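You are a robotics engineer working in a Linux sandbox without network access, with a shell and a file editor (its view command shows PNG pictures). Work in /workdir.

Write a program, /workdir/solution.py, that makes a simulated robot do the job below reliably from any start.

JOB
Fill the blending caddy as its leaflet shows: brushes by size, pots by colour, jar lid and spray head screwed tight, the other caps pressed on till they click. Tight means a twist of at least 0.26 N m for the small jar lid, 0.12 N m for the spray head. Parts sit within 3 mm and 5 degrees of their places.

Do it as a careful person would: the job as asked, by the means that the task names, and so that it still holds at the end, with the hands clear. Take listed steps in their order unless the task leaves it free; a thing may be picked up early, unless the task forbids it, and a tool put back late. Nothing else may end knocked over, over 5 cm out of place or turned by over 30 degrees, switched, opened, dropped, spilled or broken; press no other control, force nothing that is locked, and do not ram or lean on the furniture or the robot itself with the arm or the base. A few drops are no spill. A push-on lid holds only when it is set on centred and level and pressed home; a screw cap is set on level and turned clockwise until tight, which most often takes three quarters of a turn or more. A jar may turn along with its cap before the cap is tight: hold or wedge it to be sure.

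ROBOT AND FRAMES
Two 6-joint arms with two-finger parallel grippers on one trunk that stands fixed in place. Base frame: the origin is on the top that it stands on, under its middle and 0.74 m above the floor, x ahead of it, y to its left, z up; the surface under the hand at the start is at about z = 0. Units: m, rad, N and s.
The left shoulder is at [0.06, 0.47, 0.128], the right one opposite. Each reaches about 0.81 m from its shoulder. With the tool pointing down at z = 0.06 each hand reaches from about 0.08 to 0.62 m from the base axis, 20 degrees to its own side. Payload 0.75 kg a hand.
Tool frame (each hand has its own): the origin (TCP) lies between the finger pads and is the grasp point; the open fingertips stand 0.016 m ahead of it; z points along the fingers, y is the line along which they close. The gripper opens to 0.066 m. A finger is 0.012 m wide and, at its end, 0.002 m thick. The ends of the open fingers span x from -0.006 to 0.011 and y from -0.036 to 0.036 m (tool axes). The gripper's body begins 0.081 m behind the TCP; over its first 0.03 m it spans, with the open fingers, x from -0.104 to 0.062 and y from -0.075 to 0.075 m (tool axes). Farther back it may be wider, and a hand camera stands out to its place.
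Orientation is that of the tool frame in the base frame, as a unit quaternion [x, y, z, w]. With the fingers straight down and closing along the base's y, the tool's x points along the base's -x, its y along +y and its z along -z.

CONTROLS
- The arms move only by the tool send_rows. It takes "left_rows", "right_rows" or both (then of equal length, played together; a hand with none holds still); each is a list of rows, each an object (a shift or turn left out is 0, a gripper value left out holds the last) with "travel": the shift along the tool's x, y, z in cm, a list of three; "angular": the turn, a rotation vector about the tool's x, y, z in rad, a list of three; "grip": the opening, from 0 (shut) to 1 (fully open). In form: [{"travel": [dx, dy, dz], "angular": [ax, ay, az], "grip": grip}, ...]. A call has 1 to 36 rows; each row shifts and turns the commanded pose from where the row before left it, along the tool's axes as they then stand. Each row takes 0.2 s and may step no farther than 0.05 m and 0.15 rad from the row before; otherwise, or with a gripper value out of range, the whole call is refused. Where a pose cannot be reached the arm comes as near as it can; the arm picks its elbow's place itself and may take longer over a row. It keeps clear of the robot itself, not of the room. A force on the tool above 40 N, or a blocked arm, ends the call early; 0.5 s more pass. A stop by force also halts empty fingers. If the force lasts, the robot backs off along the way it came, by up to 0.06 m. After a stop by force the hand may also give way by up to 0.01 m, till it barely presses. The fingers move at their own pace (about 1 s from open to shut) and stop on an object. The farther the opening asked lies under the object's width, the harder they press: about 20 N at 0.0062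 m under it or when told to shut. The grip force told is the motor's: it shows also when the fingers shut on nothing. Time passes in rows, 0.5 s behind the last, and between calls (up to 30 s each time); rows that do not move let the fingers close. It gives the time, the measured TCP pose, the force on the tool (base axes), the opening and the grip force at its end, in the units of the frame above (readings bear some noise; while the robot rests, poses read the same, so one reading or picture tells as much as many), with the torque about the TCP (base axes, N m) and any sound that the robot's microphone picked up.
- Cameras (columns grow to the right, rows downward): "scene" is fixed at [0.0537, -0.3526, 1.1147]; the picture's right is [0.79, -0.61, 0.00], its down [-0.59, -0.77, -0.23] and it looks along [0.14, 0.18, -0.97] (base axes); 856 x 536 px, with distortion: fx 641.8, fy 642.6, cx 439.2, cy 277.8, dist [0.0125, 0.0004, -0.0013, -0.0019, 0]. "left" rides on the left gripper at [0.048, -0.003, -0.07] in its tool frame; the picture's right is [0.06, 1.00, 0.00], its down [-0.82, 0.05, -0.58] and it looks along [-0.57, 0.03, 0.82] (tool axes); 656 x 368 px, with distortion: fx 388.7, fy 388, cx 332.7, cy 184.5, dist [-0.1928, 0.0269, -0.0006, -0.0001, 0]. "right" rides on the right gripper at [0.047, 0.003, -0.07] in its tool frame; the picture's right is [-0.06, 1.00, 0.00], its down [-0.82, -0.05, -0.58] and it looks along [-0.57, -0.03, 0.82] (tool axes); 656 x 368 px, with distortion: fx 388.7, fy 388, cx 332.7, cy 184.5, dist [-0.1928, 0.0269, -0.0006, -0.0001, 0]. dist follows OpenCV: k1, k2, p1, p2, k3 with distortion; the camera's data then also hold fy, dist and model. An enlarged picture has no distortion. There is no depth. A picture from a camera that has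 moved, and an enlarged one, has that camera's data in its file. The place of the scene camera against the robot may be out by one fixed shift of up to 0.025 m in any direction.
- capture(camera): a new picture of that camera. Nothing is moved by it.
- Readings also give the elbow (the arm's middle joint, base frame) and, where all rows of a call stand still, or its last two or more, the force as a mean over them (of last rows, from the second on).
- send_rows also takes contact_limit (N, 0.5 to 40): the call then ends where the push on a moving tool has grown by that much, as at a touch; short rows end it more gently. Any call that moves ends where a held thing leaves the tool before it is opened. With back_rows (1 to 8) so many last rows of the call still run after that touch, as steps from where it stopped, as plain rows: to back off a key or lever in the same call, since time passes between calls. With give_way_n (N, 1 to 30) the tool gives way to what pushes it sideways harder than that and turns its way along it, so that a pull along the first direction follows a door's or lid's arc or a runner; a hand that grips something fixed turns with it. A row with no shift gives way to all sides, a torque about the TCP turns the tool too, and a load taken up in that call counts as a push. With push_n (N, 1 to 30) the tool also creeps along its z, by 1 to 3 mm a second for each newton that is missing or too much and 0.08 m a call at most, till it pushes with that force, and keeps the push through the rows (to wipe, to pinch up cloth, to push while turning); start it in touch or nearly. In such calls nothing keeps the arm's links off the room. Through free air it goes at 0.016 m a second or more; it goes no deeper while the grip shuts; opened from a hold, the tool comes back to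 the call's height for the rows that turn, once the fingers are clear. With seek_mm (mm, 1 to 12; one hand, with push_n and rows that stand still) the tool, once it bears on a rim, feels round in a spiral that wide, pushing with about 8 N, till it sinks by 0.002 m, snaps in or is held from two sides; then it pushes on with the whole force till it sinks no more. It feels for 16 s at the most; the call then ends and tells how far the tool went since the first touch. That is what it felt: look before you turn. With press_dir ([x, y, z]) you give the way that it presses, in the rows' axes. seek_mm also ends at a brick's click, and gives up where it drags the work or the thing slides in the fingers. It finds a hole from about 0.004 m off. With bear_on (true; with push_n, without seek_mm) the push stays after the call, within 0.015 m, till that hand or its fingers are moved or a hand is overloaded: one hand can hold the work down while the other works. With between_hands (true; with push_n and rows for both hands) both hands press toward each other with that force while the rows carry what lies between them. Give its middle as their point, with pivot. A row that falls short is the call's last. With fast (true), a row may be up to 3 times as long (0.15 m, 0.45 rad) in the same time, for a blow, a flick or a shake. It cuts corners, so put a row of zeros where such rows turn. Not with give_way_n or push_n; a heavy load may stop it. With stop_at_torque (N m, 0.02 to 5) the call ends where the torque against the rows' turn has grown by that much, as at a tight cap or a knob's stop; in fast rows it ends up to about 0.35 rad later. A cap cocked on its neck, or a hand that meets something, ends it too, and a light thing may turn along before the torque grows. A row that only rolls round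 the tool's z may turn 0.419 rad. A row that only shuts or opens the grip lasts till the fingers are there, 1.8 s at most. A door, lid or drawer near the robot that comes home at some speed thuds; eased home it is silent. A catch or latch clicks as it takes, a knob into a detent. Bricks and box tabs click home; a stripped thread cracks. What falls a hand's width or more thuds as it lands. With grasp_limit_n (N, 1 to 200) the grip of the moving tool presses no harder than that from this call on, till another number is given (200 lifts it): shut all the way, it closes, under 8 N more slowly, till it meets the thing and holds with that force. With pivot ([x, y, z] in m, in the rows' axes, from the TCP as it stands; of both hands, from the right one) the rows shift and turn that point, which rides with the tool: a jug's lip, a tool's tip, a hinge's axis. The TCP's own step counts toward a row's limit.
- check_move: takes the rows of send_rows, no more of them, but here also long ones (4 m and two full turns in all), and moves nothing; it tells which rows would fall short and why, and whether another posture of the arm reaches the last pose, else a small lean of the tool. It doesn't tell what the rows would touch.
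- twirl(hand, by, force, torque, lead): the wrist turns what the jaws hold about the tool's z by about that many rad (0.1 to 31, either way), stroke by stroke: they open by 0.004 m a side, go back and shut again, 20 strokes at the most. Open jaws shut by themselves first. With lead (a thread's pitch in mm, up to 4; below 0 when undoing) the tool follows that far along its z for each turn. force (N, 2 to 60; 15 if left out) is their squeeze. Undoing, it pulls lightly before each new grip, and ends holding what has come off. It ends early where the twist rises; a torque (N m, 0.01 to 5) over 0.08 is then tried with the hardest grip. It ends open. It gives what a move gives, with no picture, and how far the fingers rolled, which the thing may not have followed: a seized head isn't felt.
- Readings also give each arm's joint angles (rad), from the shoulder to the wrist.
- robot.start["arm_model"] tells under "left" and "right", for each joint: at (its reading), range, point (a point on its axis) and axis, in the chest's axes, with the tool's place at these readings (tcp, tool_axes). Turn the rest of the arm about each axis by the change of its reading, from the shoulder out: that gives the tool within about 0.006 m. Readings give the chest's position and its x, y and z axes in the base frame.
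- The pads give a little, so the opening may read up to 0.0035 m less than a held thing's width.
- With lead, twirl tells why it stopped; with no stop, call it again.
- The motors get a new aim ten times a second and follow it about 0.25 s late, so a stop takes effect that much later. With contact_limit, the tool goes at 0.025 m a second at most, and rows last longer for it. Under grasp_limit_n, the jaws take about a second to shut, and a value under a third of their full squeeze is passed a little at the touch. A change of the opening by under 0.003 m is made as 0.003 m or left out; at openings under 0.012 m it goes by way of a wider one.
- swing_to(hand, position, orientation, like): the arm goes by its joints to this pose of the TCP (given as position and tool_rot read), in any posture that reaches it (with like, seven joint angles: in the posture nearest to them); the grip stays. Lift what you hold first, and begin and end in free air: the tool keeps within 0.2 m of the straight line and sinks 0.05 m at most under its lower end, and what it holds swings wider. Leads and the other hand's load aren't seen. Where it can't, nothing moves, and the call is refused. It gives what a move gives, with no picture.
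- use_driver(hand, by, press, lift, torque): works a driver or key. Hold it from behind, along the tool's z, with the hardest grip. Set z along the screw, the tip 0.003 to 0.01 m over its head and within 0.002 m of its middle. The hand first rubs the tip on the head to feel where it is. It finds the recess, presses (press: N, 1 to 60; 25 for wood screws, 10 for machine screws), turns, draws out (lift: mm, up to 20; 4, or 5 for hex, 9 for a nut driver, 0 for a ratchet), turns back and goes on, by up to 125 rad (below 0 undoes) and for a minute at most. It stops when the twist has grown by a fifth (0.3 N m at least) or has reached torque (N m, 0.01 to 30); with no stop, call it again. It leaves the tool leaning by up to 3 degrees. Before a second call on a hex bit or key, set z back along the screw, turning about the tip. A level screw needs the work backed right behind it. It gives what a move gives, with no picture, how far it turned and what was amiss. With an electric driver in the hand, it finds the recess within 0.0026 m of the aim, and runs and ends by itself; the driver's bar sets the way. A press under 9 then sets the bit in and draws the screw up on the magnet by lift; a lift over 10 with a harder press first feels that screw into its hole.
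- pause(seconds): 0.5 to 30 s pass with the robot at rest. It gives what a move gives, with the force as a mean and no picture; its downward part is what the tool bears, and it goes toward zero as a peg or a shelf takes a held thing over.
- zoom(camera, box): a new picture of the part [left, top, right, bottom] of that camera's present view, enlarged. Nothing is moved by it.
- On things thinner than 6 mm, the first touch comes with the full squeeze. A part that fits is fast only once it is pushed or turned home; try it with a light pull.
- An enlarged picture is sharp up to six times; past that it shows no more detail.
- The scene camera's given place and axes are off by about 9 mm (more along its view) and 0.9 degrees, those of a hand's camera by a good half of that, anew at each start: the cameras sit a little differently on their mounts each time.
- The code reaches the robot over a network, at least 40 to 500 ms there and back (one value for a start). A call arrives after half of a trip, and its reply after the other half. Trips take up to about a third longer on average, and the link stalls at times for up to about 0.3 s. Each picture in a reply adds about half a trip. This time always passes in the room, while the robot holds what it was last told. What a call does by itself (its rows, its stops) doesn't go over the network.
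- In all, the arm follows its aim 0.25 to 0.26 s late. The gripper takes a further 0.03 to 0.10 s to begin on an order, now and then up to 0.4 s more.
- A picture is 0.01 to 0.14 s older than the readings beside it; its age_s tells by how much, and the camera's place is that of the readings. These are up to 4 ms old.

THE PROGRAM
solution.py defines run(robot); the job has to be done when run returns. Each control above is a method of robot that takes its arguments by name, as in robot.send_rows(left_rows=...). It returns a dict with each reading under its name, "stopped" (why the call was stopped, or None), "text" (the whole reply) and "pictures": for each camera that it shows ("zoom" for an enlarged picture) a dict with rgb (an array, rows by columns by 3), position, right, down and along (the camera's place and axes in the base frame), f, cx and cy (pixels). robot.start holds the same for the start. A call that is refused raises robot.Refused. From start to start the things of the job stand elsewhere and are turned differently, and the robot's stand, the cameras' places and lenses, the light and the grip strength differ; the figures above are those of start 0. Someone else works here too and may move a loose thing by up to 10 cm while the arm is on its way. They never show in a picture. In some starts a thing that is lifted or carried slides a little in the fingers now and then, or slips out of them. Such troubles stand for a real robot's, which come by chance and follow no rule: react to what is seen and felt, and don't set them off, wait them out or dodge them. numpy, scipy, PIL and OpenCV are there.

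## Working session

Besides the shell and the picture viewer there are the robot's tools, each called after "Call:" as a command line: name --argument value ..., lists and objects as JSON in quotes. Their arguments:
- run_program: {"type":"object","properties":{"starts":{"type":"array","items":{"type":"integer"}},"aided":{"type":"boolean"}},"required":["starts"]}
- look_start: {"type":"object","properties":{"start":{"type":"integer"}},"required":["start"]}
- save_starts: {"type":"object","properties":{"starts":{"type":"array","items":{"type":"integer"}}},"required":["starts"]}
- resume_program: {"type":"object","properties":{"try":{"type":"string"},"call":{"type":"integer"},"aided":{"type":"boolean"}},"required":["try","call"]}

Start 0 reads:
time: 0.0
left_position: [0.2873, 0.0013, 0.2141]
left_tool_rot: [0.004, 1.0, 0.011, -0.006]
left_ft_force: [0.1, -1.3, 0.1]
left_moment: [0.01, -0.07, 0.0]
left_gripper_width: 0.066
left_finger_force: 0.0
left_joint angles: [1.119, 0.723, 0.0, 0.508, 0.002, 1.937, 1.108]
left_elbow: [0.1658, 0.2512, 0.314]
right_position: [0.2835, -0.3079, 0.2996]
right_tool_rot: [0.0, 1.0, -0.005, -0.007]
right_ft_force: [-0.2, 0.2, -0.3]
right_moment: [-0.01, 0.02, 0.0]
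right_gripper_width: 0.066
right_finger_force: 0.1
right_joint angles: [0.627, -0.239, 0.0, 1.588, 0.0, 1.81, 0.627]
right_elbow: [0.0489, -0.478, 0.4339]
chest position: [-0.0002, 0.0, 0.1281]
chest axes: [[1.0, -0.0002, 0.0], [0.0002, 1.0, 0.0], [0.0, 0.0, 1.0]]
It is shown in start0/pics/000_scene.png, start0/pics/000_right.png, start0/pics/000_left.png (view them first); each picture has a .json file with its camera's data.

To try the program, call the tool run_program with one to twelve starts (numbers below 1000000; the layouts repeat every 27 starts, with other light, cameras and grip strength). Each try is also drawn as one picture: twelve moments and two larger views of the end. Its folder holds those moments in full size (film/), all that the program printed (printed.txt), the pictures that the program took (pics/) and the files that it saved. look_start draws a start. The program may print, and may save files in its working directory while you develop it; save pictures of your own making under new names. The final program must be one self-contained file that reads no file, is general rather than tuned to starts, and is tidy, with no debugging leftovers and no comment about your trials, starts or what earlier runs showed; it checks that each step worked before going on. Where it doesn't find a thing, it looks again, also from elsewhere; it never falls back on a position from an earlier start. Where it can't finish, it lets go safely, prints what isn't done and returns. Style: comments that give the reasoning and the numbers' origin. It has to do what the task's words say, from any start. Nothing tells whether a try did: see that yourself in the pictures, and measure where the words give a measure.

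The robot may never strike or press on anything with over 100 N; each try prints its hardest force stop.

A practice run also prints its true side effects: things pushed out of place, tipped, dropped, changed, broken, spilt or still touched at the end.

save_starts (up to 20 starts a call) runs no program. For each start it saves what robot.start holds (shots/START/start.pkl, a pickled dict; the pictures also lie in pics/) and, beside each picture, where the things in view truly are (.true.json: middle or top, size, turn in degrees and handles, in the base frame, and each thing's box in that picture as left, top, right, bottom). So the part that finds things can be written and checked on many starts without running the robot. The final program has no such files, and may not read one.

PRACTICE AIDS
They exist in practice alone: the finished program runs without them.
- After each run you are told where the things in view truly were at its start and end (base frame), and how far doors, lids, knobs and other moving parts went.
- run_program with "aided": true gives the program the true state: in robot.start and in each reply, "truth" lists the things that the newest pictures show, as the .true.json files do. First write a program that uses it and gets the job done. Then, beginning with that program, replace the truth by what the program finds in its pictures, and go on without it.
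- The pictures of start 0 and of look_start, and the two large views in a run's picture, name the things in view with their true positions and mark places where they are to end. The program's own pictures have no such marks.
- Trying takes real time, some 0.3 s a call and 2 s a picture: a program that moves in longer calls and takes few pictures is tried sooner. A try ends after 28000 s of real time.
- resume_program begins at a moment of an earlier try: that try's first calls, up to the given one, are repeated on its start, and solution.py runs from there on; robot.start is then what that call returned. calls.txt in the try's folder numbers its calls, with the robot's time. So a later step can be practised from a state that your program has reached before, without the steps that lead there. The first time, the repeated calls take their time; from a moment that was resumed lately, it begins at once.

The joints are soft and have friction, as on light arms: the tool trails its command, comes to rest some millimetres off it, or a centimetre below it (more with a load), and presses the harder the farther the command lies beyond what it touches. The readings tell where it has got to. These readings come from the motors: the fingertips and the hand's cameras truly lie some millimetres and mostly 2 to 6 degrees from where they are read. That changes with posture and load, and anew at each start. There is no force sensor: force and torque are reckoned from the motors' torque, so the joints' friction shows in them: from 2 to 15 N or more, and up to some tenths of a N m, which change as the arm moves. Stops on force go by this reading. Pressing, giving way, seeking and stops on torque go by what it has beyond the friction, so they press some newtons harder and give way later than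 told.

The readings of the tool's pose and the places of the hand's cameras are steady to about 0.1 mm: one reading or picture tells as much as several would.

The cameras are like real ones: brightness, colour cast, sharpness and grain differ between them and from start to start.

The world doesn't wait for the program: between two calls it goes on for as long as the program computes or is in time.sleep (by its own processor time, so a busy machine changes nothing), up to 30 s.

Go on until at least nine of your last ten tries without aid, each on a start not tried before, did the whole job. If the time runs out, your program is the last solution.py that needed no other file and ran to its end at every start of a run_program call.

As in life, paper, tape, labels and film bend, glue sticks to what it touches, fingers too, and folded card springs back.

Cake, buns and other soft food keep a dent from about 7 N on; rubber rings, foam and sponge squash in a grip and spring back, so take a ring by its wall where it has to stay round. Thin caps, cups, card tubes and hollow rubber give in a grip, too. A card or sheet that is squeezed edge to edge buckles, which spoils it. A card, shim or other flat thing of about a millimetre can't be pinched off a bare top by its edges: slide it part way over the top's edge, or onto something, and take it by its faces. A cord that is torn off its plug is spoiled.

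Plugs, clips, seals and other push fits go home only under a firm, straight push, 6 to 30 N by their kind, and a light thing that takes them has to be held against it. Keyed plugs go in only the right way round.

```bash
cd /workdir; ls -laR . | head -50; cat start0/pics/*.json; nproc; free -g; python3 -c "import cv2, scipy, numpy; print(cv2.__version__, scipy.__version__, numpy.__version__)"
```

```text
.:
total 16
drwxr-xr-x  4 agent agent 4096 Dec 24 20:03 .
drwxr-xr-x 22 root  root  4096 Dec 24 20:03 ..
drwxr-xr-x  2 agent agent 4096 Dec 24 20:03 pics
drwxr-xr-x  3 agent agent 4096 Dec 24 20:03 start0

./pics:
total 8
drwxr-xr-x 2 agent agent 4096 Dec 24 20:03 .
drwxr-xr-x 4 agent agent 4096 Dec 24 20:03 ..

./start0:
total 12
drwxr-xr-x 3 agent agent 4096 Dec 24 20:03 .
drwxr-xr-x 4 agent agent 4096 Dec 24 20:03 ..
drwxr-xr-x 2 agent agent 4096 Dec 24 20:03 pics

./start0/pics:
total 1236
drwxr-xr-x 2 agent agent   4096 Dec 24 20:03 .
drwxr-xr-x 3 agent agent   4096 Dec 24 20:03 ..
-rw-r--r-- 1 agent agent    278 Jan  1  1970 000_left.json
-rw-r--r-- 1 agent agent 316586 Jan  1  1970 000_left.png
-rw-r--r-- 1 agent agent    280 Jan  1  1970 000_right.json
-rw-r--r-- 1 agent agent 313526 Jan  1  1970 000_right.png
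-rw-r--r-- 1 agent agent    277 Jan  1  1970 000_scene.json
-rw-r--r-- 1 agent agent 609907 Jan  1  1970 000_scene.png
{"position": [0.2407, -0.0021, 0.2833], "right": [-0.0519, 0.9984, 0.0231], "down": [0.824, 0.0298, 0.5657], "along": [0.5642, 0.0484, -0.8243], "f": 388.7, "cx": 332.7, "cy": 184.5, "fy": 388.0, "dist": [-0.1928, 0.0269, -0.0006, -0.0001, 0], "model": "radial", "age_s": 0.042}{"position": [0.2373, -0.3041, 0.3697], "right": [0.0576, 0.9983, -0.011], "down": [0.8246, -0.0414, 0.5642], "along": [0.5628, -0.0416, -0.8256], "f": 388.7, "cx": 332.7, "cy": 184.5, "fy": 388.0, "dist": [-0.1928, 0.0269, -0.0006, -0.0001, 0], "model": "radial", "age_s": 0.025}{"position": [0.0537, -0.3526, 1.1147], "right": [0.7919, -0.6107, 0.0], "down": [-0.5946, -0.771, -0.2279], "along": [0.1392, 0.1805, -0.9737], "f": 641.8, "cx": 439.2, "cy": 277.8, "fy": 642.6, "dist": [0.0125, 0.0004, -0.0013, -0.0019, 0], "model": "radial", "age_s": 0.036}2
               total        used        free      shared  buff/cache   available
Mem:               3           0           3           0           0           3
Swap:              0           0           0
4.12.0 1.16.1 2.3.5
```

View /workdir/start0/pics/000_scene.png

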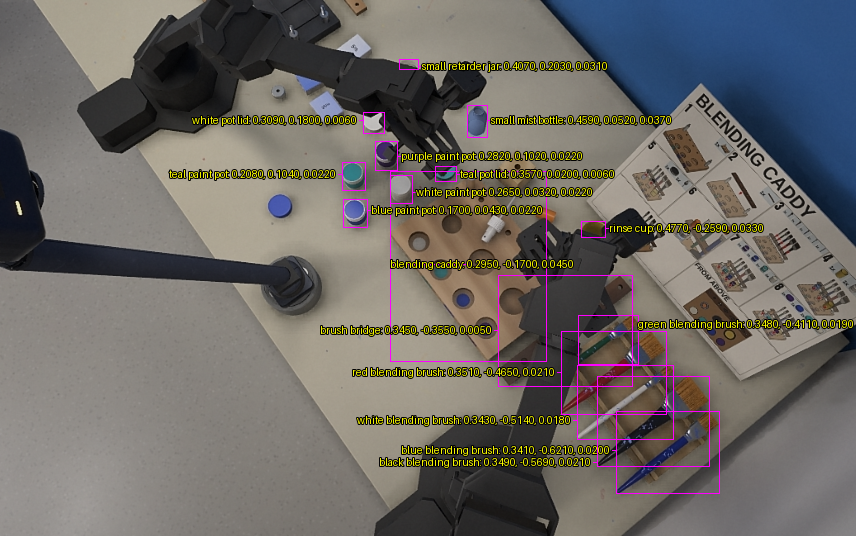

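View /workdir/start0/pics/000_left.png

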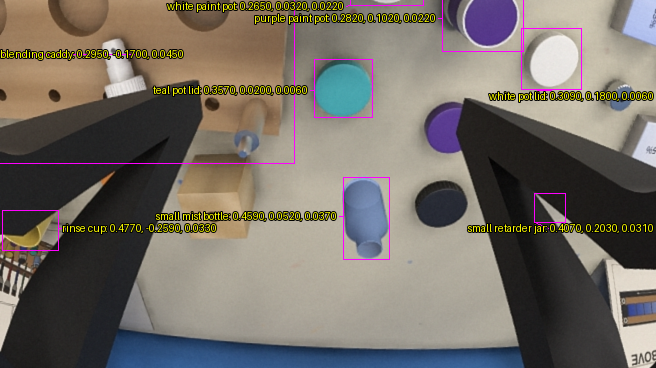

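View /workdir/start0/pics/000_right.png

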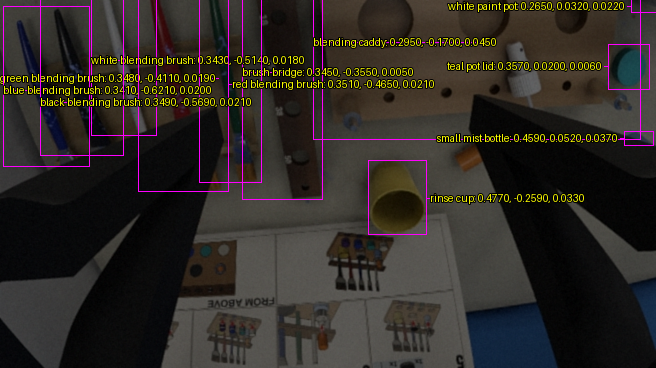

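Call:
save_starts --starts '[0,1,2,3,4,5,6,7,8,9,10,11,12,13,14,15,16,17,18,19]'

```text
shots/0: start.pkl, pics/000_scene.true.json, pics/000_right.true.json, pics/000_left.true.json
shots/1: start.pkl, pics/000_scene.true.json, pics/000_right.true.json, pics/000_left.true.json
shots/2: start.pkl, pics/000_scene.true.json, pics/000_right.true.json, pics/000_left.true.json
shots/3: start.pkl, pics/000_scene.true.json, pics/000_right.true.json, pics/000_left.true.json
shots/4: start.pkl, pics/000_scene.true.json, pics/000_right.true.json, pics/000_left.true.json
shots/5: start.pkl, pics/000_scene.true.json, pics/000_right.true.json, pics/000_left.true.json
shots/6: start.pkl, pics/000_scene.true.json, pics/000_right.true.json, pics/000_left.true.json
shots/7: start.pkl, pics/000_scene.true.json, pics/000_right.true.json, pics/000_left.true.json
shots/8: start.pkl, pics/000_scene.true.json, pics/000_right.true.json, pics/000_left.true.json
shots/9: start.pkl, pics/000_scene.true.json, pics/000_right.true.json, pics/000_left.true.json
shots/10: start.pkl, pics/000_scene.true.json, pics/000_right.true.json, pics/000_left.true.json
shots/11: start.pkl, pics/000_scene.true.json, pics/000_right.true.json, pics/000_left.true.json
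shots/12: start.pkl, pics/000_scene.true.json, pics/000_right.true.json, pics/000_left.true.json
shots/13: start.pkl, pics/000_scene.true.json, pics/000_right.true.json, pics/000_left.true.json
shots/14: start.pkl, pics/000_scene.true.json, pics/000_right.true.json, pics/000_left.true.json
shots/15: start.pkl, pics/000_scene.true.json, pics/000_right.true.json, pics/000_left.true.json
shots/16: start.pkl, pics/000_scene.true.json, pics/000_right.true.json, pics/000_left.true.json
shots/17: start.pkl, pics/000_scene.true.json, pics/000_right.true.json, pics/000_left.true.json
shots/18: start.pkl, pics/000_scene.true.json, pics/000_right.true.json, pics/000_left.true.json
shots/19: start.pkl, pics/000_scene.true.json, pics/000_right.true.json, pics/000_left.true.json
```

Call:
look_start --start 1

```text
time: 0.0
left_position: [0.3946, 0.4684, 0.2018]
left_tool_rot: [0.001, 1.0, 0.001, -0.01]
left_ft_force: [0.5, 1.0, -0.6]
left_moment: [0.01, 0.03, 0.04]
left_gripper_width: 0.066
left_finger_force: 0.1
left_joint angles: [0.005, -0.065, 0.0, 1.735, -0.002, 1.492, 0.003]
left_elbow: [0.1001, 0.4702, 0.4309]
right_position: [0.2901, -0.4204, 0.3233]
right_tool_rot: [-0.001, 1.0, -0.002, -0.008]
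right_ft_force: [-0.1, -0.5, 0.0]
right_moment: [-0.03, 0.02, 0.0]
right_gripper_width: 0.066
right_finger_force: 0.1
right_joint angles: [0.213, -0.349, 0.0, 1.606, 0.0, 1.902, 0.211]
right_elbow: [0.0151, -0.48, 0.43]
chest position: [0.0002, -0.0002, 0.1279]
chest axes: [[1.0, -0.0002, 0.0], [0.0002, 1.0, 0.0], [0.0, 0.0, 1.0]]
pictures: runs/002_start1/pics/000_scene.png, runs/002_start1/pics/000_right.png, runs/002_start1/pics/000_left.png
```

```bash
cd /workdir; ls -R shots/0 runs; cat shots/0/pics/000_scene.true.json; echo; python3 -c "
import pickle
d=pickle.load(open('shots/0/start.pkl','rb'))
for k,v in d.items():
    if k=='pictures':
        for c,p in v.items():
            print(c,{a:(b if a!='rgb' else b.shape) for a,b in p.items()})
    else: print(k,':',v)
"
```

```text
runs:
002_start1

runs/002_start1:
pics

runs/002_start1/pics:
000_left.json
000_left.png
000_right.json
000_right.png
000_scene.json
000_scene.png

shots/0:
pics
start.pkl

shots/0/pics:
000_left.json
000_left.png
000_left.true.json
000_right.json
000_right.png
000_right.true.json
000_scene.json
000_scene.png
000_scene.true.json
{"time_s": 0.0, "things": [{"name": "blending caddy", "centre": [0.295, -0.17, 0.045], "size": [0.29, 0.194, 0.089], "yaw": -90.0, "tilt": 0, "foot_top_z": [0.0, 0.089], "box": [390, 171, 546, 361]}, {"name": "white paint pot", "centre": [0.265, 0.032, 0.022], "size": [0.038, 0.038, 0.044], "yaw": -83.0, "tilt": 0, "foot_top_z": [0.0, 0.044], "box": [390, 175, 412, 203]}, {"name": "teal paint pot", "centre": [0.208, 0.104, 0.022], "size": [0.038, 0.038, 0.044], "yaw": -146.0, "tilt": 0, "foot_top_z": [0.0, 0.044], "box": [342, 162, 365, 190]}, {"name": "blue paint pot", "centre": [0.17, 0.043, 0.022], "size": [0.038, 0.038, 0.044], "yaw": -89.0, "tilt": 0, "foot_top_z":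 [0.0, 0.044], "box": [343, 199, 367, 227]}, {"name": "purple paint pot", "centre": [0.282, 0.102, 0.022], "size": [0.038, 0.038, 0.044], "yaw": -91.0, "tilt": 0, "foot_top_z": [0.0, 0.044], "box": [375, 141, 397, 170]}, {"name": "small mist bottle", "centre": [0.459, 0.052, 0.037], "size": [0.036, 0.036, 0.074], "yaw": -173.0, "tilt": 0, "foot_top_z": [0.0, 0.074], "box": [467, 105, 487, 137]}, {"name": "small retarder jar", "centre": [0.407, 0.203, 0.031], "size": [0.048, 0.048, 0.062], "yaw": -96.0, "tilt": 0, "foot_top_z": [0.0, 0.062], "box": [399, 59, 418, 69]}, {"name": "rinse cup", "centre": [0.477, -0.259, 0.033], "size": [0.056, 0.056, 0.066], "yaw": -83.0, "tilt": 0, "foot_top_z": [0.0, 0.066], "box": [581, 221, 605, 237]}, {"name": "brush bridge", "centre": [0.345, -0.355, 0.005], "size": [0.284, 0.034, 0.01], "yaw": 0.0, "tilt": 0, "foot_top_z": [0.0, 0.01], "box": [498, 275, 632, 386]}, {"name": "white blending brush", "centre": [0.343, -0.514, 0.018], "size": [0.013, 0.01, 0.207], "yaw": 88.0, "tilt": 91, "foot_top_z": [0.012, 0.025], "box": [577, 365, 673, 439]}, {"name": "green blending brush", "centre": [0.348, -0.411, 0.019], "size": [0.019, 0.012, 0.21], "yaw": 88.0, "tilt": 91, "foot_top_z": [0.011, 0.027], "box": [578, 315, 638, 364]}, {"name": "blue blending brush", "centre": [0.341, -0.621, 0.02], "size": [0.026, 0.014, 0.213], "yaw": 88.0, "tilt": 92, "foot_top_z": [0.01, 0.03], "box": [616, 411, 719, 493]}, {"name": "red blending brush", "centre": [0.351, -0.465, 0.021], "size": [0.04, 0.015, 0.219], "yaw": 88.0, "tilt": 92, "foot_top_z": [0.009, 0.032], "box": [561, 331, 666, 414]}, {"name": "black blending brush", "centre": [0.349, -0.569, 0.021], "size": [0.052, 0.017, 0.224], "yaw": 88.0, "tilt": 92, "foot_top_z": [0.009, 0.034], "box": [597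, 376, 709, 466]}, {"name": "white pot lid", "centre": [0.309, 0.18, 0.006], "size": [0.043, 0.043, 0.012], "yaw": -82.0, "tilt": 0, "foot_top_z": [0.0, 0.012], "box": [363, 112, 384, 133]}, {"name": "teal pot lid", "centre": [0.357, 0.02, 0.006], "size": [0.043, 0.043, 0.012], "yaw": -90.0, "tilt": 0, "foot_top_z": [0.0, 0.012], "box": [435, 166, 456, 181]}]}
stopped : None
text : time: 0.0
left_position: [0.2873, 0.0013, 0.2141]
left_tool_rot: [0.004, 1.0, 0.011, -0.006]
left_ft_force: [0.1, -1.3, 0.1]
left_moment: [0.01, -0.07, 0.0]
left_gripper_width: 0.066
left_finger_force: 0.0
left_joint angles: [1.119, 0.723, 0.0, 0.508, 0.002, 1.937, 1.108]
left_elbow: [0.1658, 0.2512, 0.314]
right_position: [0.2835, -0.3079, 0.2996]
right_tool_rot: [0.0, 1.0, -0.005, -0.007]
right_ft_force: [-0.2, 0.2, -0.3]
right_moment: [-0.01, 0.02, 0.0]
right_gripper_width: 0.066
right_finger_force: 0.1
right_joint angles: [0.627, -0.239, 0.0, 1.588, 0.0, 1.81, 0.627]
right_elbow: [0.0489, -0.478, 0.4339]
chest position: [-0.0002, 0.0, 0.1281]
chest axes: [[1.0, -0.0002, 0.0], [0.0002, 1.0, 0.0], [0.0, 0.0, 1.0]]
time : 0.0
left_position : [0.2873, 0.0013, 0.2141]
left_tool_rot : [0.004, 1.0, 0.011, -0.006]
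left_ft_force : [0.1, -1.3, 0.1]
left_moment : [0.01, -0.07, 0.0]
left_gripper_width : 0.066
left_finger_force : 0.0
left_joint angles : [1.119, 0.723, 0.0, 0.508, 0.002, 1.937, 1.108]
left_elbow : [0.1658, 0.2512, 0.314]
right_position : [0.2835, -0.3079, 0.2996]
right_tool_rot : [0.0, 1.0, -0.005, -0.007]
right_ft_force : [-0.2, 0.2, -0.3]
right_moment : [-0.01, 0.02, 0.0]
right_gripper_width : 0.066
right_finger_force : 0.1
right_joint angles : [0.627, -0.239, 0.0, 1.588, 0.0, 1.81, 0.627]
right_elbow : [0.0489, -0.478, 0.4339]
chest position : [-0.0002, 0.0, 0.1281]
chest axes : [[1.0, -0.0002, 0.0], [0.0002, 1.0, 0.0], [0.0, 0.0, 1.0]]
scene {'position': array([ 0.0537, -0.3526,  1.1147]), 'right': array([ 0.7919, -0.6107,  0.    ]), 'down': array([-0.5946, -0.771 , -0.2279]), 'along': array([ 0.1392,  0.1805, -0.9737]), 'f': 641.8, 'cx': 439.2, 'cy': 277.8, 'fy': 642.6, 'dist': array([ 0.0125,  0.0004, -0.0013, -0.0019,  0.    ]), 'model': 'radial', 'age_s': 0.036, 'rgb': (536, 856, 3)}
right {'position': array([ 0.2373, -0.3041,  0.3697]), 'right': array([ 0.0576,  0.9983, -0.011 ]), 'down': array([ 0.8246, -0.0414,  0.5642]), 'along': array([ 0.5628, -0.0416, -0.8256]), 'f': 388.7, 'cx': 332.7, 'cy': 184.5, 'fy': 388.0, 'dist': array([-1.928e-01,  2.690e-02, -6.000e-04, -1.000e-04,  0.000e+00]), 'model': 'radial', 'age_s': 0.025, 'rgb': (368, 656, 3)}
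left {'position': array([ 0.2407, -0.0021,  0.2833]), 'right': array([-0.0519,  0.9984,  0.0231]), 'down': array([0.824 , 0.0298, 0.5657]), 'along': array([ 0.5642,  0.0484, -0.8243]), 'f': 388.7, 'cx': 332.7, 'cy': 184.5, 'fy': 388.0, 'dist': array([-1.928e-01,  2.690e-02, -6.000e-04, -1.000e-04,  0.000e+00]), 'model': 'radial', 'age_s': 0.042, 'rgb': (368, 656, 3)}
arm_model : {'left': {'at': [1.11858, 0.72239, 0.0, 0.50824, 0.00175, 1.93662, 1.10916], 'range': [[-3.05433, 3.05433], [-1.81514, 1.22173], [0.0, 0.0], [0.03491, 3.10669], [-3.05433, 3.05433], [-1.8326, 2.19911], [-3.05433, 3.05433]], 'point': [[0.06, 0.47, -0.048], [0.06, 0.47, 0.0], [0.06, 0.47, 0.0], [0.1662, 0.2514, 0.1857], [0.2486, 0.0818, 0.2524], [0.2898, -0.003, 0.2858], [0.2885, -0.0007, 0.1811]], 'axis': [[0.0, 0.0, -1.0], [0.8995, 0.437, 0.0], [0.0, 0.0, 0.0], [0.8995, 0.437, 0.0], [-0.4119, 0.8479, -0.3336], [0.8997, 0.4364, -0.0017], [0.0127, -0.0223, 0.9997]], 'slides': [False, False, False, False, False, False, False], 'tcp': [0.2873, 0.0015, 0.0861], 'tool_axes': [[-0.9999, 0.0091, 0.0121], [0.0094, 0.9997, 0.0222], [-0.0119, 0.0223, -0.9997]]}, 'right': {'at': [0.62745, -0.23841, 0.0, 1.58825, -0.00017, 1.80938, 0.62588], 'range': [[-3.05433, 3.05433], [-1.81514, 1.22173], [0.0, 0.0], [0.03491, 3.10669], [-3.05433, 3.05433], [-1.8326, 2.19911], [-3.05433, 3.05433]], 'point': [[0.06, -0.47, -0.048], [0.06, -0.47, 0.0], [0.06, -0.47, 0.0], [0.0495, -0.4776, 0.3056], [0.2075, -0.3631, 0.3494], [0.2865, -0.3058, 0.3713], [0.285, -0.3069, 0.2666]], 'axis': [[0.0, 0.0, 1.0], [-0.587, 0.8096, 0.0], [0.0, 0.0, 0.0], [-0.587, 0.8096, 0.0], [0.7899, 0.5728, 0.2191], [-0.587, 0.8096, -0.0002], [-0.0142, -0.0105, -0.9998]], 'slides': [False, False, False, False, False, False, False], 'tcp': [0.2837, -0.3079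, 0.1716], 'tool_axes': [[-0.9999, -0.0006, 0.0134], [-0.0008, 0.9999, -0.0105], [-0.0134, -0.0105, -0.9999]]}}
```

View /workdir/runs/002_start1/pics/000_scene.png

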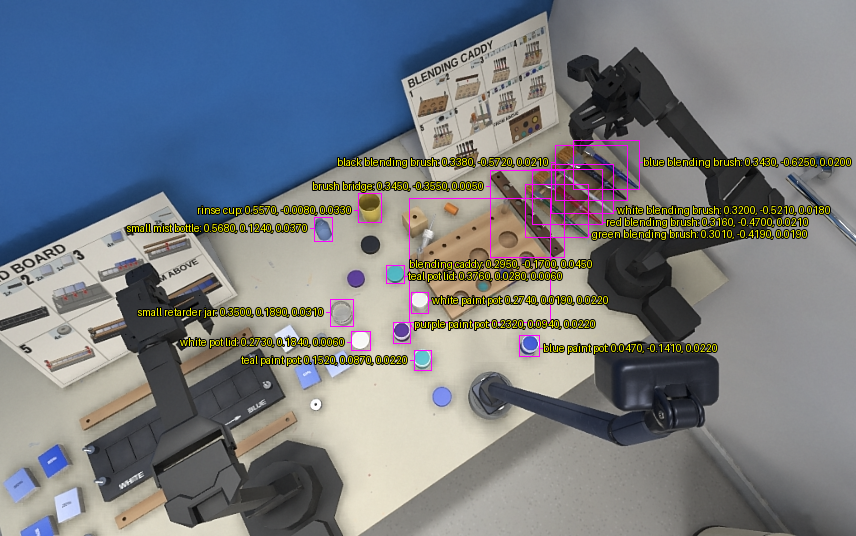

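```bash
cd /workdir; mkdir -p tmp; python3 -c "
import cv2, numpy as np
ims=[cv2.imread(f'shots/{i}/pics/000_scene.png') for i in range(20)]
print([i.shape for i in ims])
for k in range(5):
    a=np.vstack([np.hstack(ims[4*k:4*k+2]),np.hstack(ims[4*k+2:4*k+4])])
    cv2.imwrite(f'tmp/sc{k}.png',a)
"; for i in $(seq 0 19); do cat shots/$i/pics/000_scene.json; echo; done
```

```text
[(536, 856, 3), (536, 856, 3), (536, 856, 3), (536, 856, 3), (536, 856, 3), (536, 856, 3), (536, 856, 3), (536, 856, 3), (536, 856, 3), (536, 856, 3), (536, 856, 3), (536, 856, 3), (536, 856, 3), (536, 856, 3), (536, 856, 3), (536, 856, 3), (536, 856, 3), (536, 856, 3), (536, 856, 3), (536, 856, 3)]
{"position": [0.0537, -0.3526, 1.1147], "right": [0.7919, -0.6107, 0.0], "down": [-0.5946, -0.771, -0.2279], "along": [0.1392, 0.1805, -0.9737], "f": 641.8, "cx": 439.2, "cy": 277.8, "fy": 642.6, "dist": [0.0125, 0.0004, -0.0013, -0.0019, 0], "model": "radial", "age_s": 0.036}
{"position": [-0.085, 0.2158, 1.1462], "right": [-0.5335, -0.8458, 0.0], "down": [-0.7836, 0.4942, -0.3765], "along": [0.3185, -0.2009, -0.9264], "f": 509.0, "cx": 439.2, "cy": 277.8, "fy": 509.7, "dist": [0.0125, 0.0004, -0.0013, -0.0019, 0], "model": "radial", "age_s": 0.125}
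{"position": [-0.1079, 0.2356, 1.1276], "right": [-0.4271, -0.9042, 0.0], "down": [-0.85, 0.4014, -0.3412], "along": [0.3085, -0.1457, -0.94], "f": 574.8, "cx": 439.2, "cy": 277.8, "fy": 575.5, "dist": [0.0125, 0.0004, -0.0013, -0.0019, 0], "model": "radial", "age_s": 0.041}
{"position": [-0.1612, -0.0136, 1.1302], "right": [0.0564, -0.9984, 0.0], "down": [-0.9556, -0.054, -0.2898], "along": [0.2893, 0.0163, -0.9571], "f": 671.9, "cx": 439.2, "cy": 277.8, "fy": 672.7, "dist": [0.0125, 0.0004, -0.0013, -0.0019, 0], "model": "radial", "age_s": 0.091}
{"position": [-0.0835, -0.2995, 1.0687], "right": [0.3232, -0.9463, 0.0], "down": [-0.8693, -0.2969, -0.3951], "along": [0.3739, 0.1277, -0.9186], "f": 731.4, "cx": 439.2, "cy": 277.8, "fy": 732.3, "dist": [0.0125, 0.0004, -0.0013, -0.0019, 0], "model": "radial", "age_s": 0.025}
{"position": [-0.066, 0.0638, 1.1477], "right": [-0.0613, -0.9981, 0.0], "down": [-0.973, 0.0598, -0.223], "along": [0.2225, -0.0137, -0.9748], "f": 630.5, "cx": 439.2, "cy": 277.8, "fy": 631.3, "dist": [0.0125, 0.0004, -0.0013, -0.0019, 0], "model": "radial", "age_s": 0.117}
{"position": [-0.0157, -0.1594, 1.1938], "right": [0.2034, -0.9791, 0.0], "down": [-0.9479, -0.197, -0.2504], "along": [0.2451, 0.0509, -0.9682], "f": 677.3, "cx": 439.2, "cy": 277.8, "fy": 678.1, "dist": [0.0125, 0.0004, -0.0013, -0.0019, 0], "model": "radial", "age_s": 0.093}
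{"position": [-0.324, 0.5994, 0.5418], "right": [-0.6909, -0.723, 0.0], "down": [-0.326, 0.3115, -0.8925], "along": [0.6453, -0.6166, -0.4509], "f": 731.4, "cx": 439.2, "cy": 277.8, "fy": 732.3, "dist": [0.0125, 0.0004, -0.0013, -0.0019, 0], "model": "radial", "age_s": 0.054}
{"position": [-0.0762, -0.4644, 1.1158], "right": [0.6312, -0.7757, 0.0], "down": [-0.7194, -0.5854, -0.374], "along": [0.2901, 0.236, -0.9274], "f": 633.8, "cx": 439.2, "cy": 277.8, "fy": 634.6, "dist": [0.0125, 0.0004, -0.0013, -0.0019, 0], "model": "radial", "age_s": 0.096}
{"position": [-0.1887, 0.7476, 1.2214], "right": [-0.8562, -0.5167, 0.0], "down": [-0.384, 0.6363, -0.6691], "along": [0.3457, -0.5728, -0.7432], "f": 731.4, "cx": 439.2, "cy": 277.8, "fy": 732.3, "dist": [0.0125, 0.0004, -0.0013, -0.0019, 0], "model": "radial", "age_s": 0.095}
{"position": [-0.0364, 0.0454, 1.1508], "right": [-0.2298, -0.9732, 0.0], "down": [-0.9411, 0.2222, -0.2547], "along": [0.2479, -0.0585, -0.967], "f": 617.0, "cx": 439.2, "cy": 277.8, "fy": 617.8, "dist": [0.0125, 0.0004, -0.0013, -0.0019, 0], "model": "radial", "age_s": 0.027}
{"position": [-0.0368, 0.0057, 1.1283], "right": [-0.1021, -0.9948, 0.0], "down": [-0.9527, 0.0978, -0.2878], "along": [0.2863, -0.0294, -0.9577], "f": 690.2, "cx": 439.2, "cy": 277.8, "fy": 691.1, "dist": [0.0125, 0.0004, -0.0013, -0.0019, 0], "model": "radial", "age_s": 0.069}
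{"position": [-0.079, 0.0038, 1.1777], "right": [0.1341, -0.991, 0.0], "down": [-0.9695, -0.1311, -0.207], "along": [0.2051, 0.0277, -0.9783], "f": 630.1, "cx": 439.2, "cy": 277.8, "fy": 630.9, "dist": [0.0125, 0.0004, -0.0013, -0.0019, 0], "model": "radial", "age_s": 0.028}
{"position": [-0.5262, 1.4914, 1.2362], "right": [-0.8944, -0.4472, 0.0], "down": [-0.2324, 0.4648, -0.8544], "along": [0.3821, -0.7642, -0.5196], "f": 731.4, "cx": 439.2, "cy": 277.8, "fy": 732.3, "dist": [0.0125, 0.0004, -0.0013, -0.0019, 0], "model": "radial", "age_s": 0.067}
{"position": [-0.0197, 0.133, 1.1547], "right": [-0.4586, -0.8886, 0.0], "down": [-0.8444, 0.4358, -0.3116], "along": [0.2769, -0.1429, -0.9502], "f": 536.1, "cx": 439.2, "cy": 277.8, "fy": 536.7, "dist": [0.0125, 0.0004, -0.0013, -0.0019, 0], "model": "radial", "age_s": 0.068}
{"position": [-0.1967, -0.0266, 1.1881], "right": [-0.0103, -0.9999, 0.0], "down": [-0.9411, 0.0097, -0.3379], "along": [0.3379, -0.0035, -0.9412], "f": 682.8, "cx": 439.2, "cy": 277.8, "fy": 683.7, "dist": [0.0125, 0.0004, -0.0013, -0.0019, 0], "model": "radial", "age_s": 0.105}
{"position": [-0.1709, 0.0273, 1.3936], "right": [-0.3551, -0.9348, 0.0], "down": [-0.8949, 0.3399, -0.2893], "along": [0.2704, -0.1027, -0.9572], "f": 639.4, "cx": 439.2, "cy": 277.8, "fy": 640.2, "dist": [0.0125, 0.0004, -0.0013, -0.0019, 0], "model": "radial", "age_s": 0.025}
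{"position": [-0.1221, 0.0322, 1.1535], "right": [-0.1496, -0.9887, 0.0], "down": [-0.9272, 0.1403, -0.3474], "along": [0.3434, -0.052, -0.9377], "f": 706.4, "cx": 439.2, "cy": 277.8, "fy": 707.3, "dist": [0.0125, 0.0004, -0.0013, -0.0019, 0], "model": "radial", "age_s": 0.124}
{"position": [-0.0205, 0.1593, 1.1587], "right": [-0.5274, -0.8496, 0.0], "down": [-0.806, 0.5003, -0.3163], "along": [0.2688, -0.1668, -0.9487], "f": 484.8, "cx": 439.2, "cy": 277.8, "fy": 485.4, "dist": [0.0125, 0.0004, -0.0013, -0.0019, 0], "model": "radial", "age_s": 0.109}
{"position": [-0.0376, -0.1009, 1.1039], "right": [-0.2765, -0.961, 0.0], "down": [-0.9178, 0.264, -0.2966], "along": [0.2851, -0.082, -0.955], "f": 731.4, "cx": 439.2, "cy": 277.8, "fy": 732.3, "dist": [0.0125, 0.0004, -0.0013, -0.0019, 0], "model": "radial", "age_s": 0.092}
```

View /workdir/tmp/sc0.png

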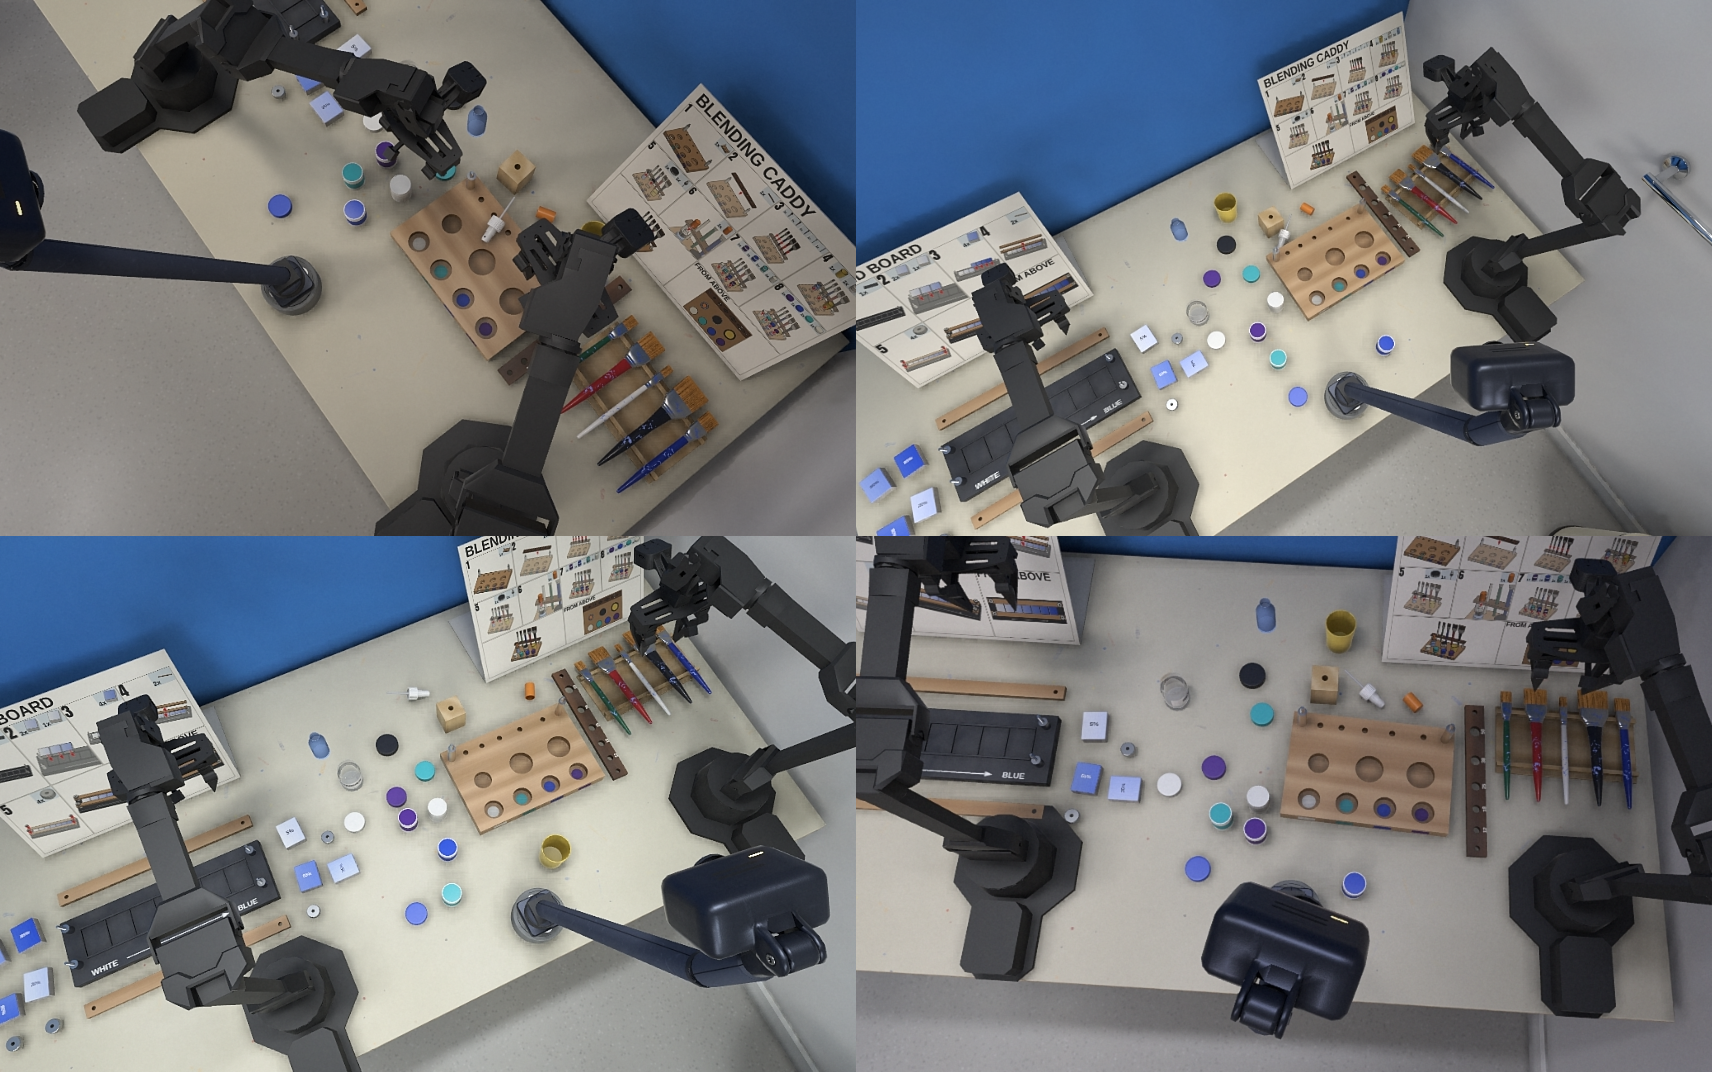

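View /workdir/tmp/sc1.png

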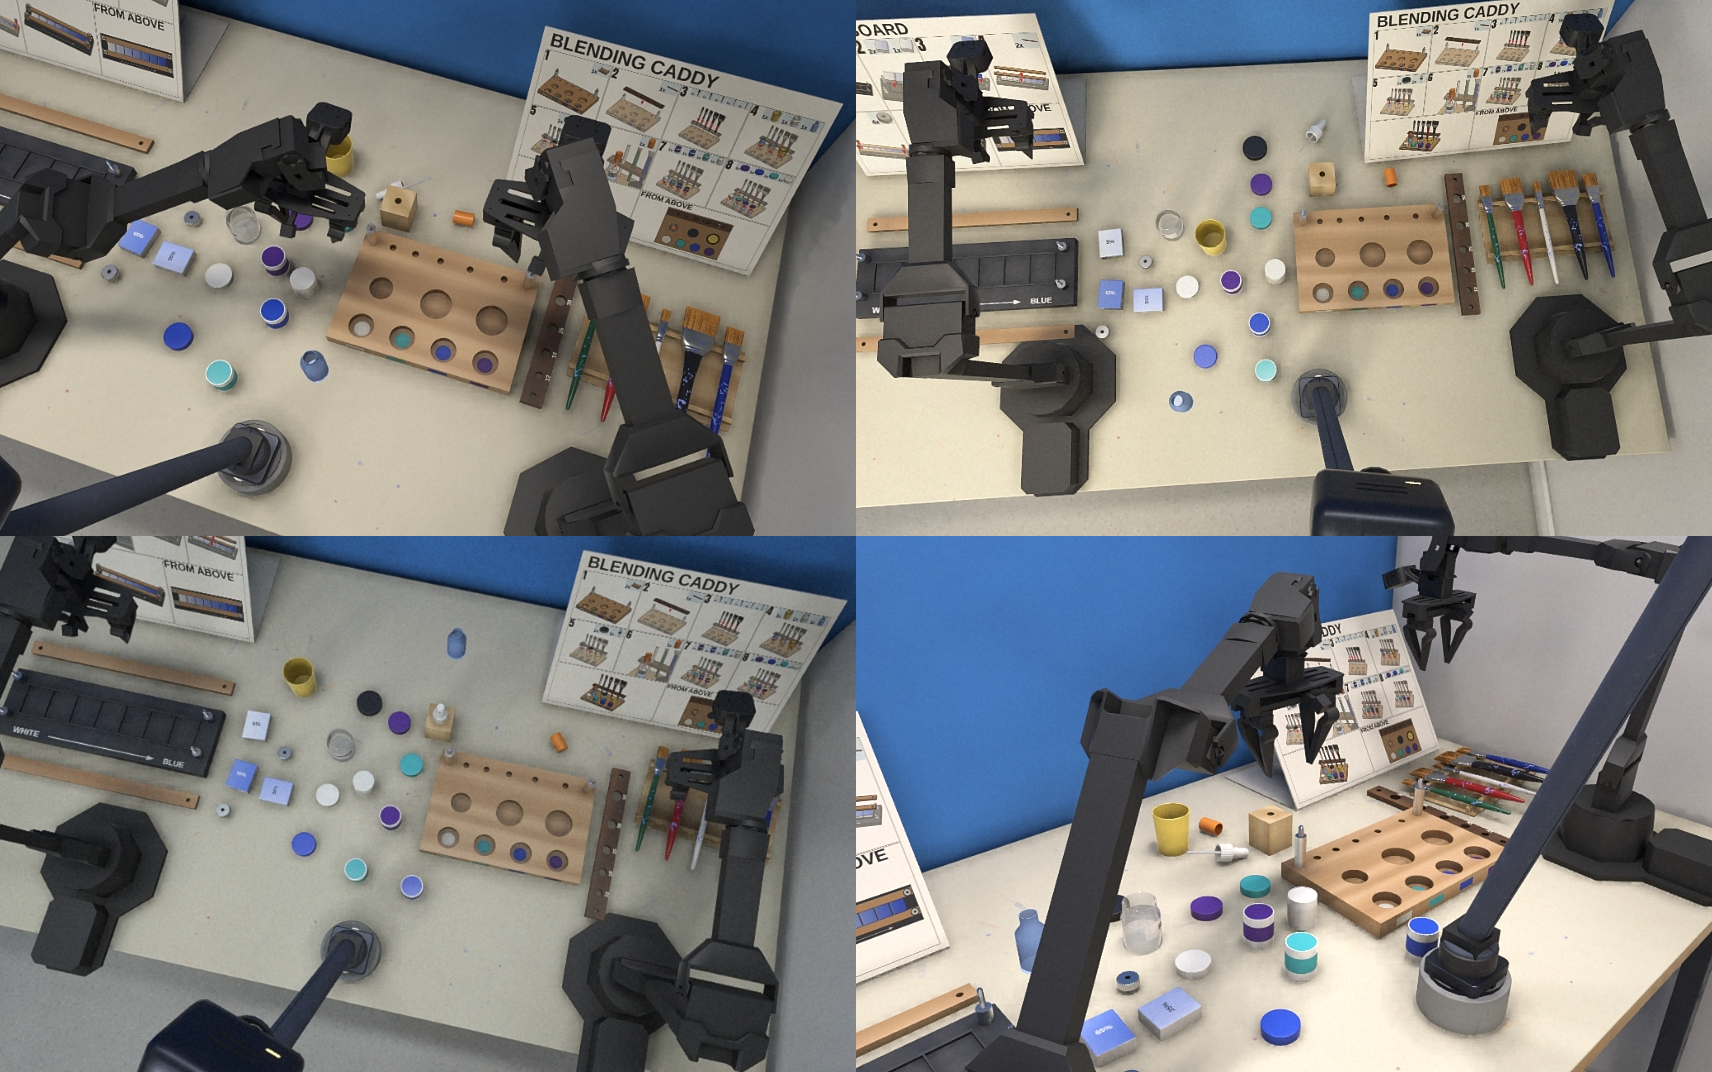

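Call:
save_starts --starts '[20,21,22,23,24,25,26,27,28,29,30,31,32,33,34,35,36,37,38,39]'

```text
shots/20: start.pkl, pics/000_scene.true.json, pics/000_right.true.json, pics/000_left.true.json
shots/21: start.pkl, pics/000_scene.true.json, pics/000_right.true.json, pics/000_left.true.json
shots/22: start.pkl, pics/000_scene.true.json, pics/000_right.true.json, pics/000_left.true.json
shots/23: start.pkl, pics/000_scene.true.json, pics/000_right.true.json, pics/000_left.true.json
shots/24: start.pkl, pics/000_scene.true.json, pics/000_right.true.json, pics/000_left.true.json
shots/25: start.pkl, pics/000_scene.true.json, pics/000_right.true.json, pics/000_left.true.json
shots/26: start.pkl, pics/000_scene.true.json, pics/000_right.true.json, pics/000_left.true.json
shots/27: start.pkl, pics/000_scene.true.json, pics/000_right.true.json, pics/000_left.true.json
shots/28: start.pkl, pics/000_scene.true.json, pics/000_right.true.json, pics/000_left.true.json
shots/29: start.pkl, pics/000_scene.true.json, pics/000_right.true.json, pics/000_left.true.json
shots/30: start.pkl, pics/000_scene.true.json, pics/000_right.true.json, pics/000_left.true.json
shots/31: start.pkl, pics/000_scene.true.json, pics/000_right.true.json, pics/000_left.true.json
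shots/32: start.pkl, pics/000_scene.true.json, pics/000_right.true.json, pics/000_left.true.json
shots/33: start.pkl, pics/000_scene.true.json, pics/000_right.true.json, pics/000_left.true.json
shots/34: start.pkl, pics/000_scene.true.json, pics/000_right.true.json, pics/000_left.true.json
shots/35: start.pkl, pics/000_scene.true.json, pics/000_right.true.json, pics/000_left.true.json
shots/36: start.pkl, pics/000_scene.true.json, pics/000_right.true.json, pics/000_left.true.json
shots/37: start.pkl, pics/000_scene.true.json, pics/000_right.true.json, pics/000_left.true.json
shots/38: start.pkl, pics/000_scene.true.json, pics/000_right.true.json, pics/000_left.true.json
shots/39: start.pkl, pics/000_scene.true.json, pics/000_right.true.json, pics/000_left.true.json
```

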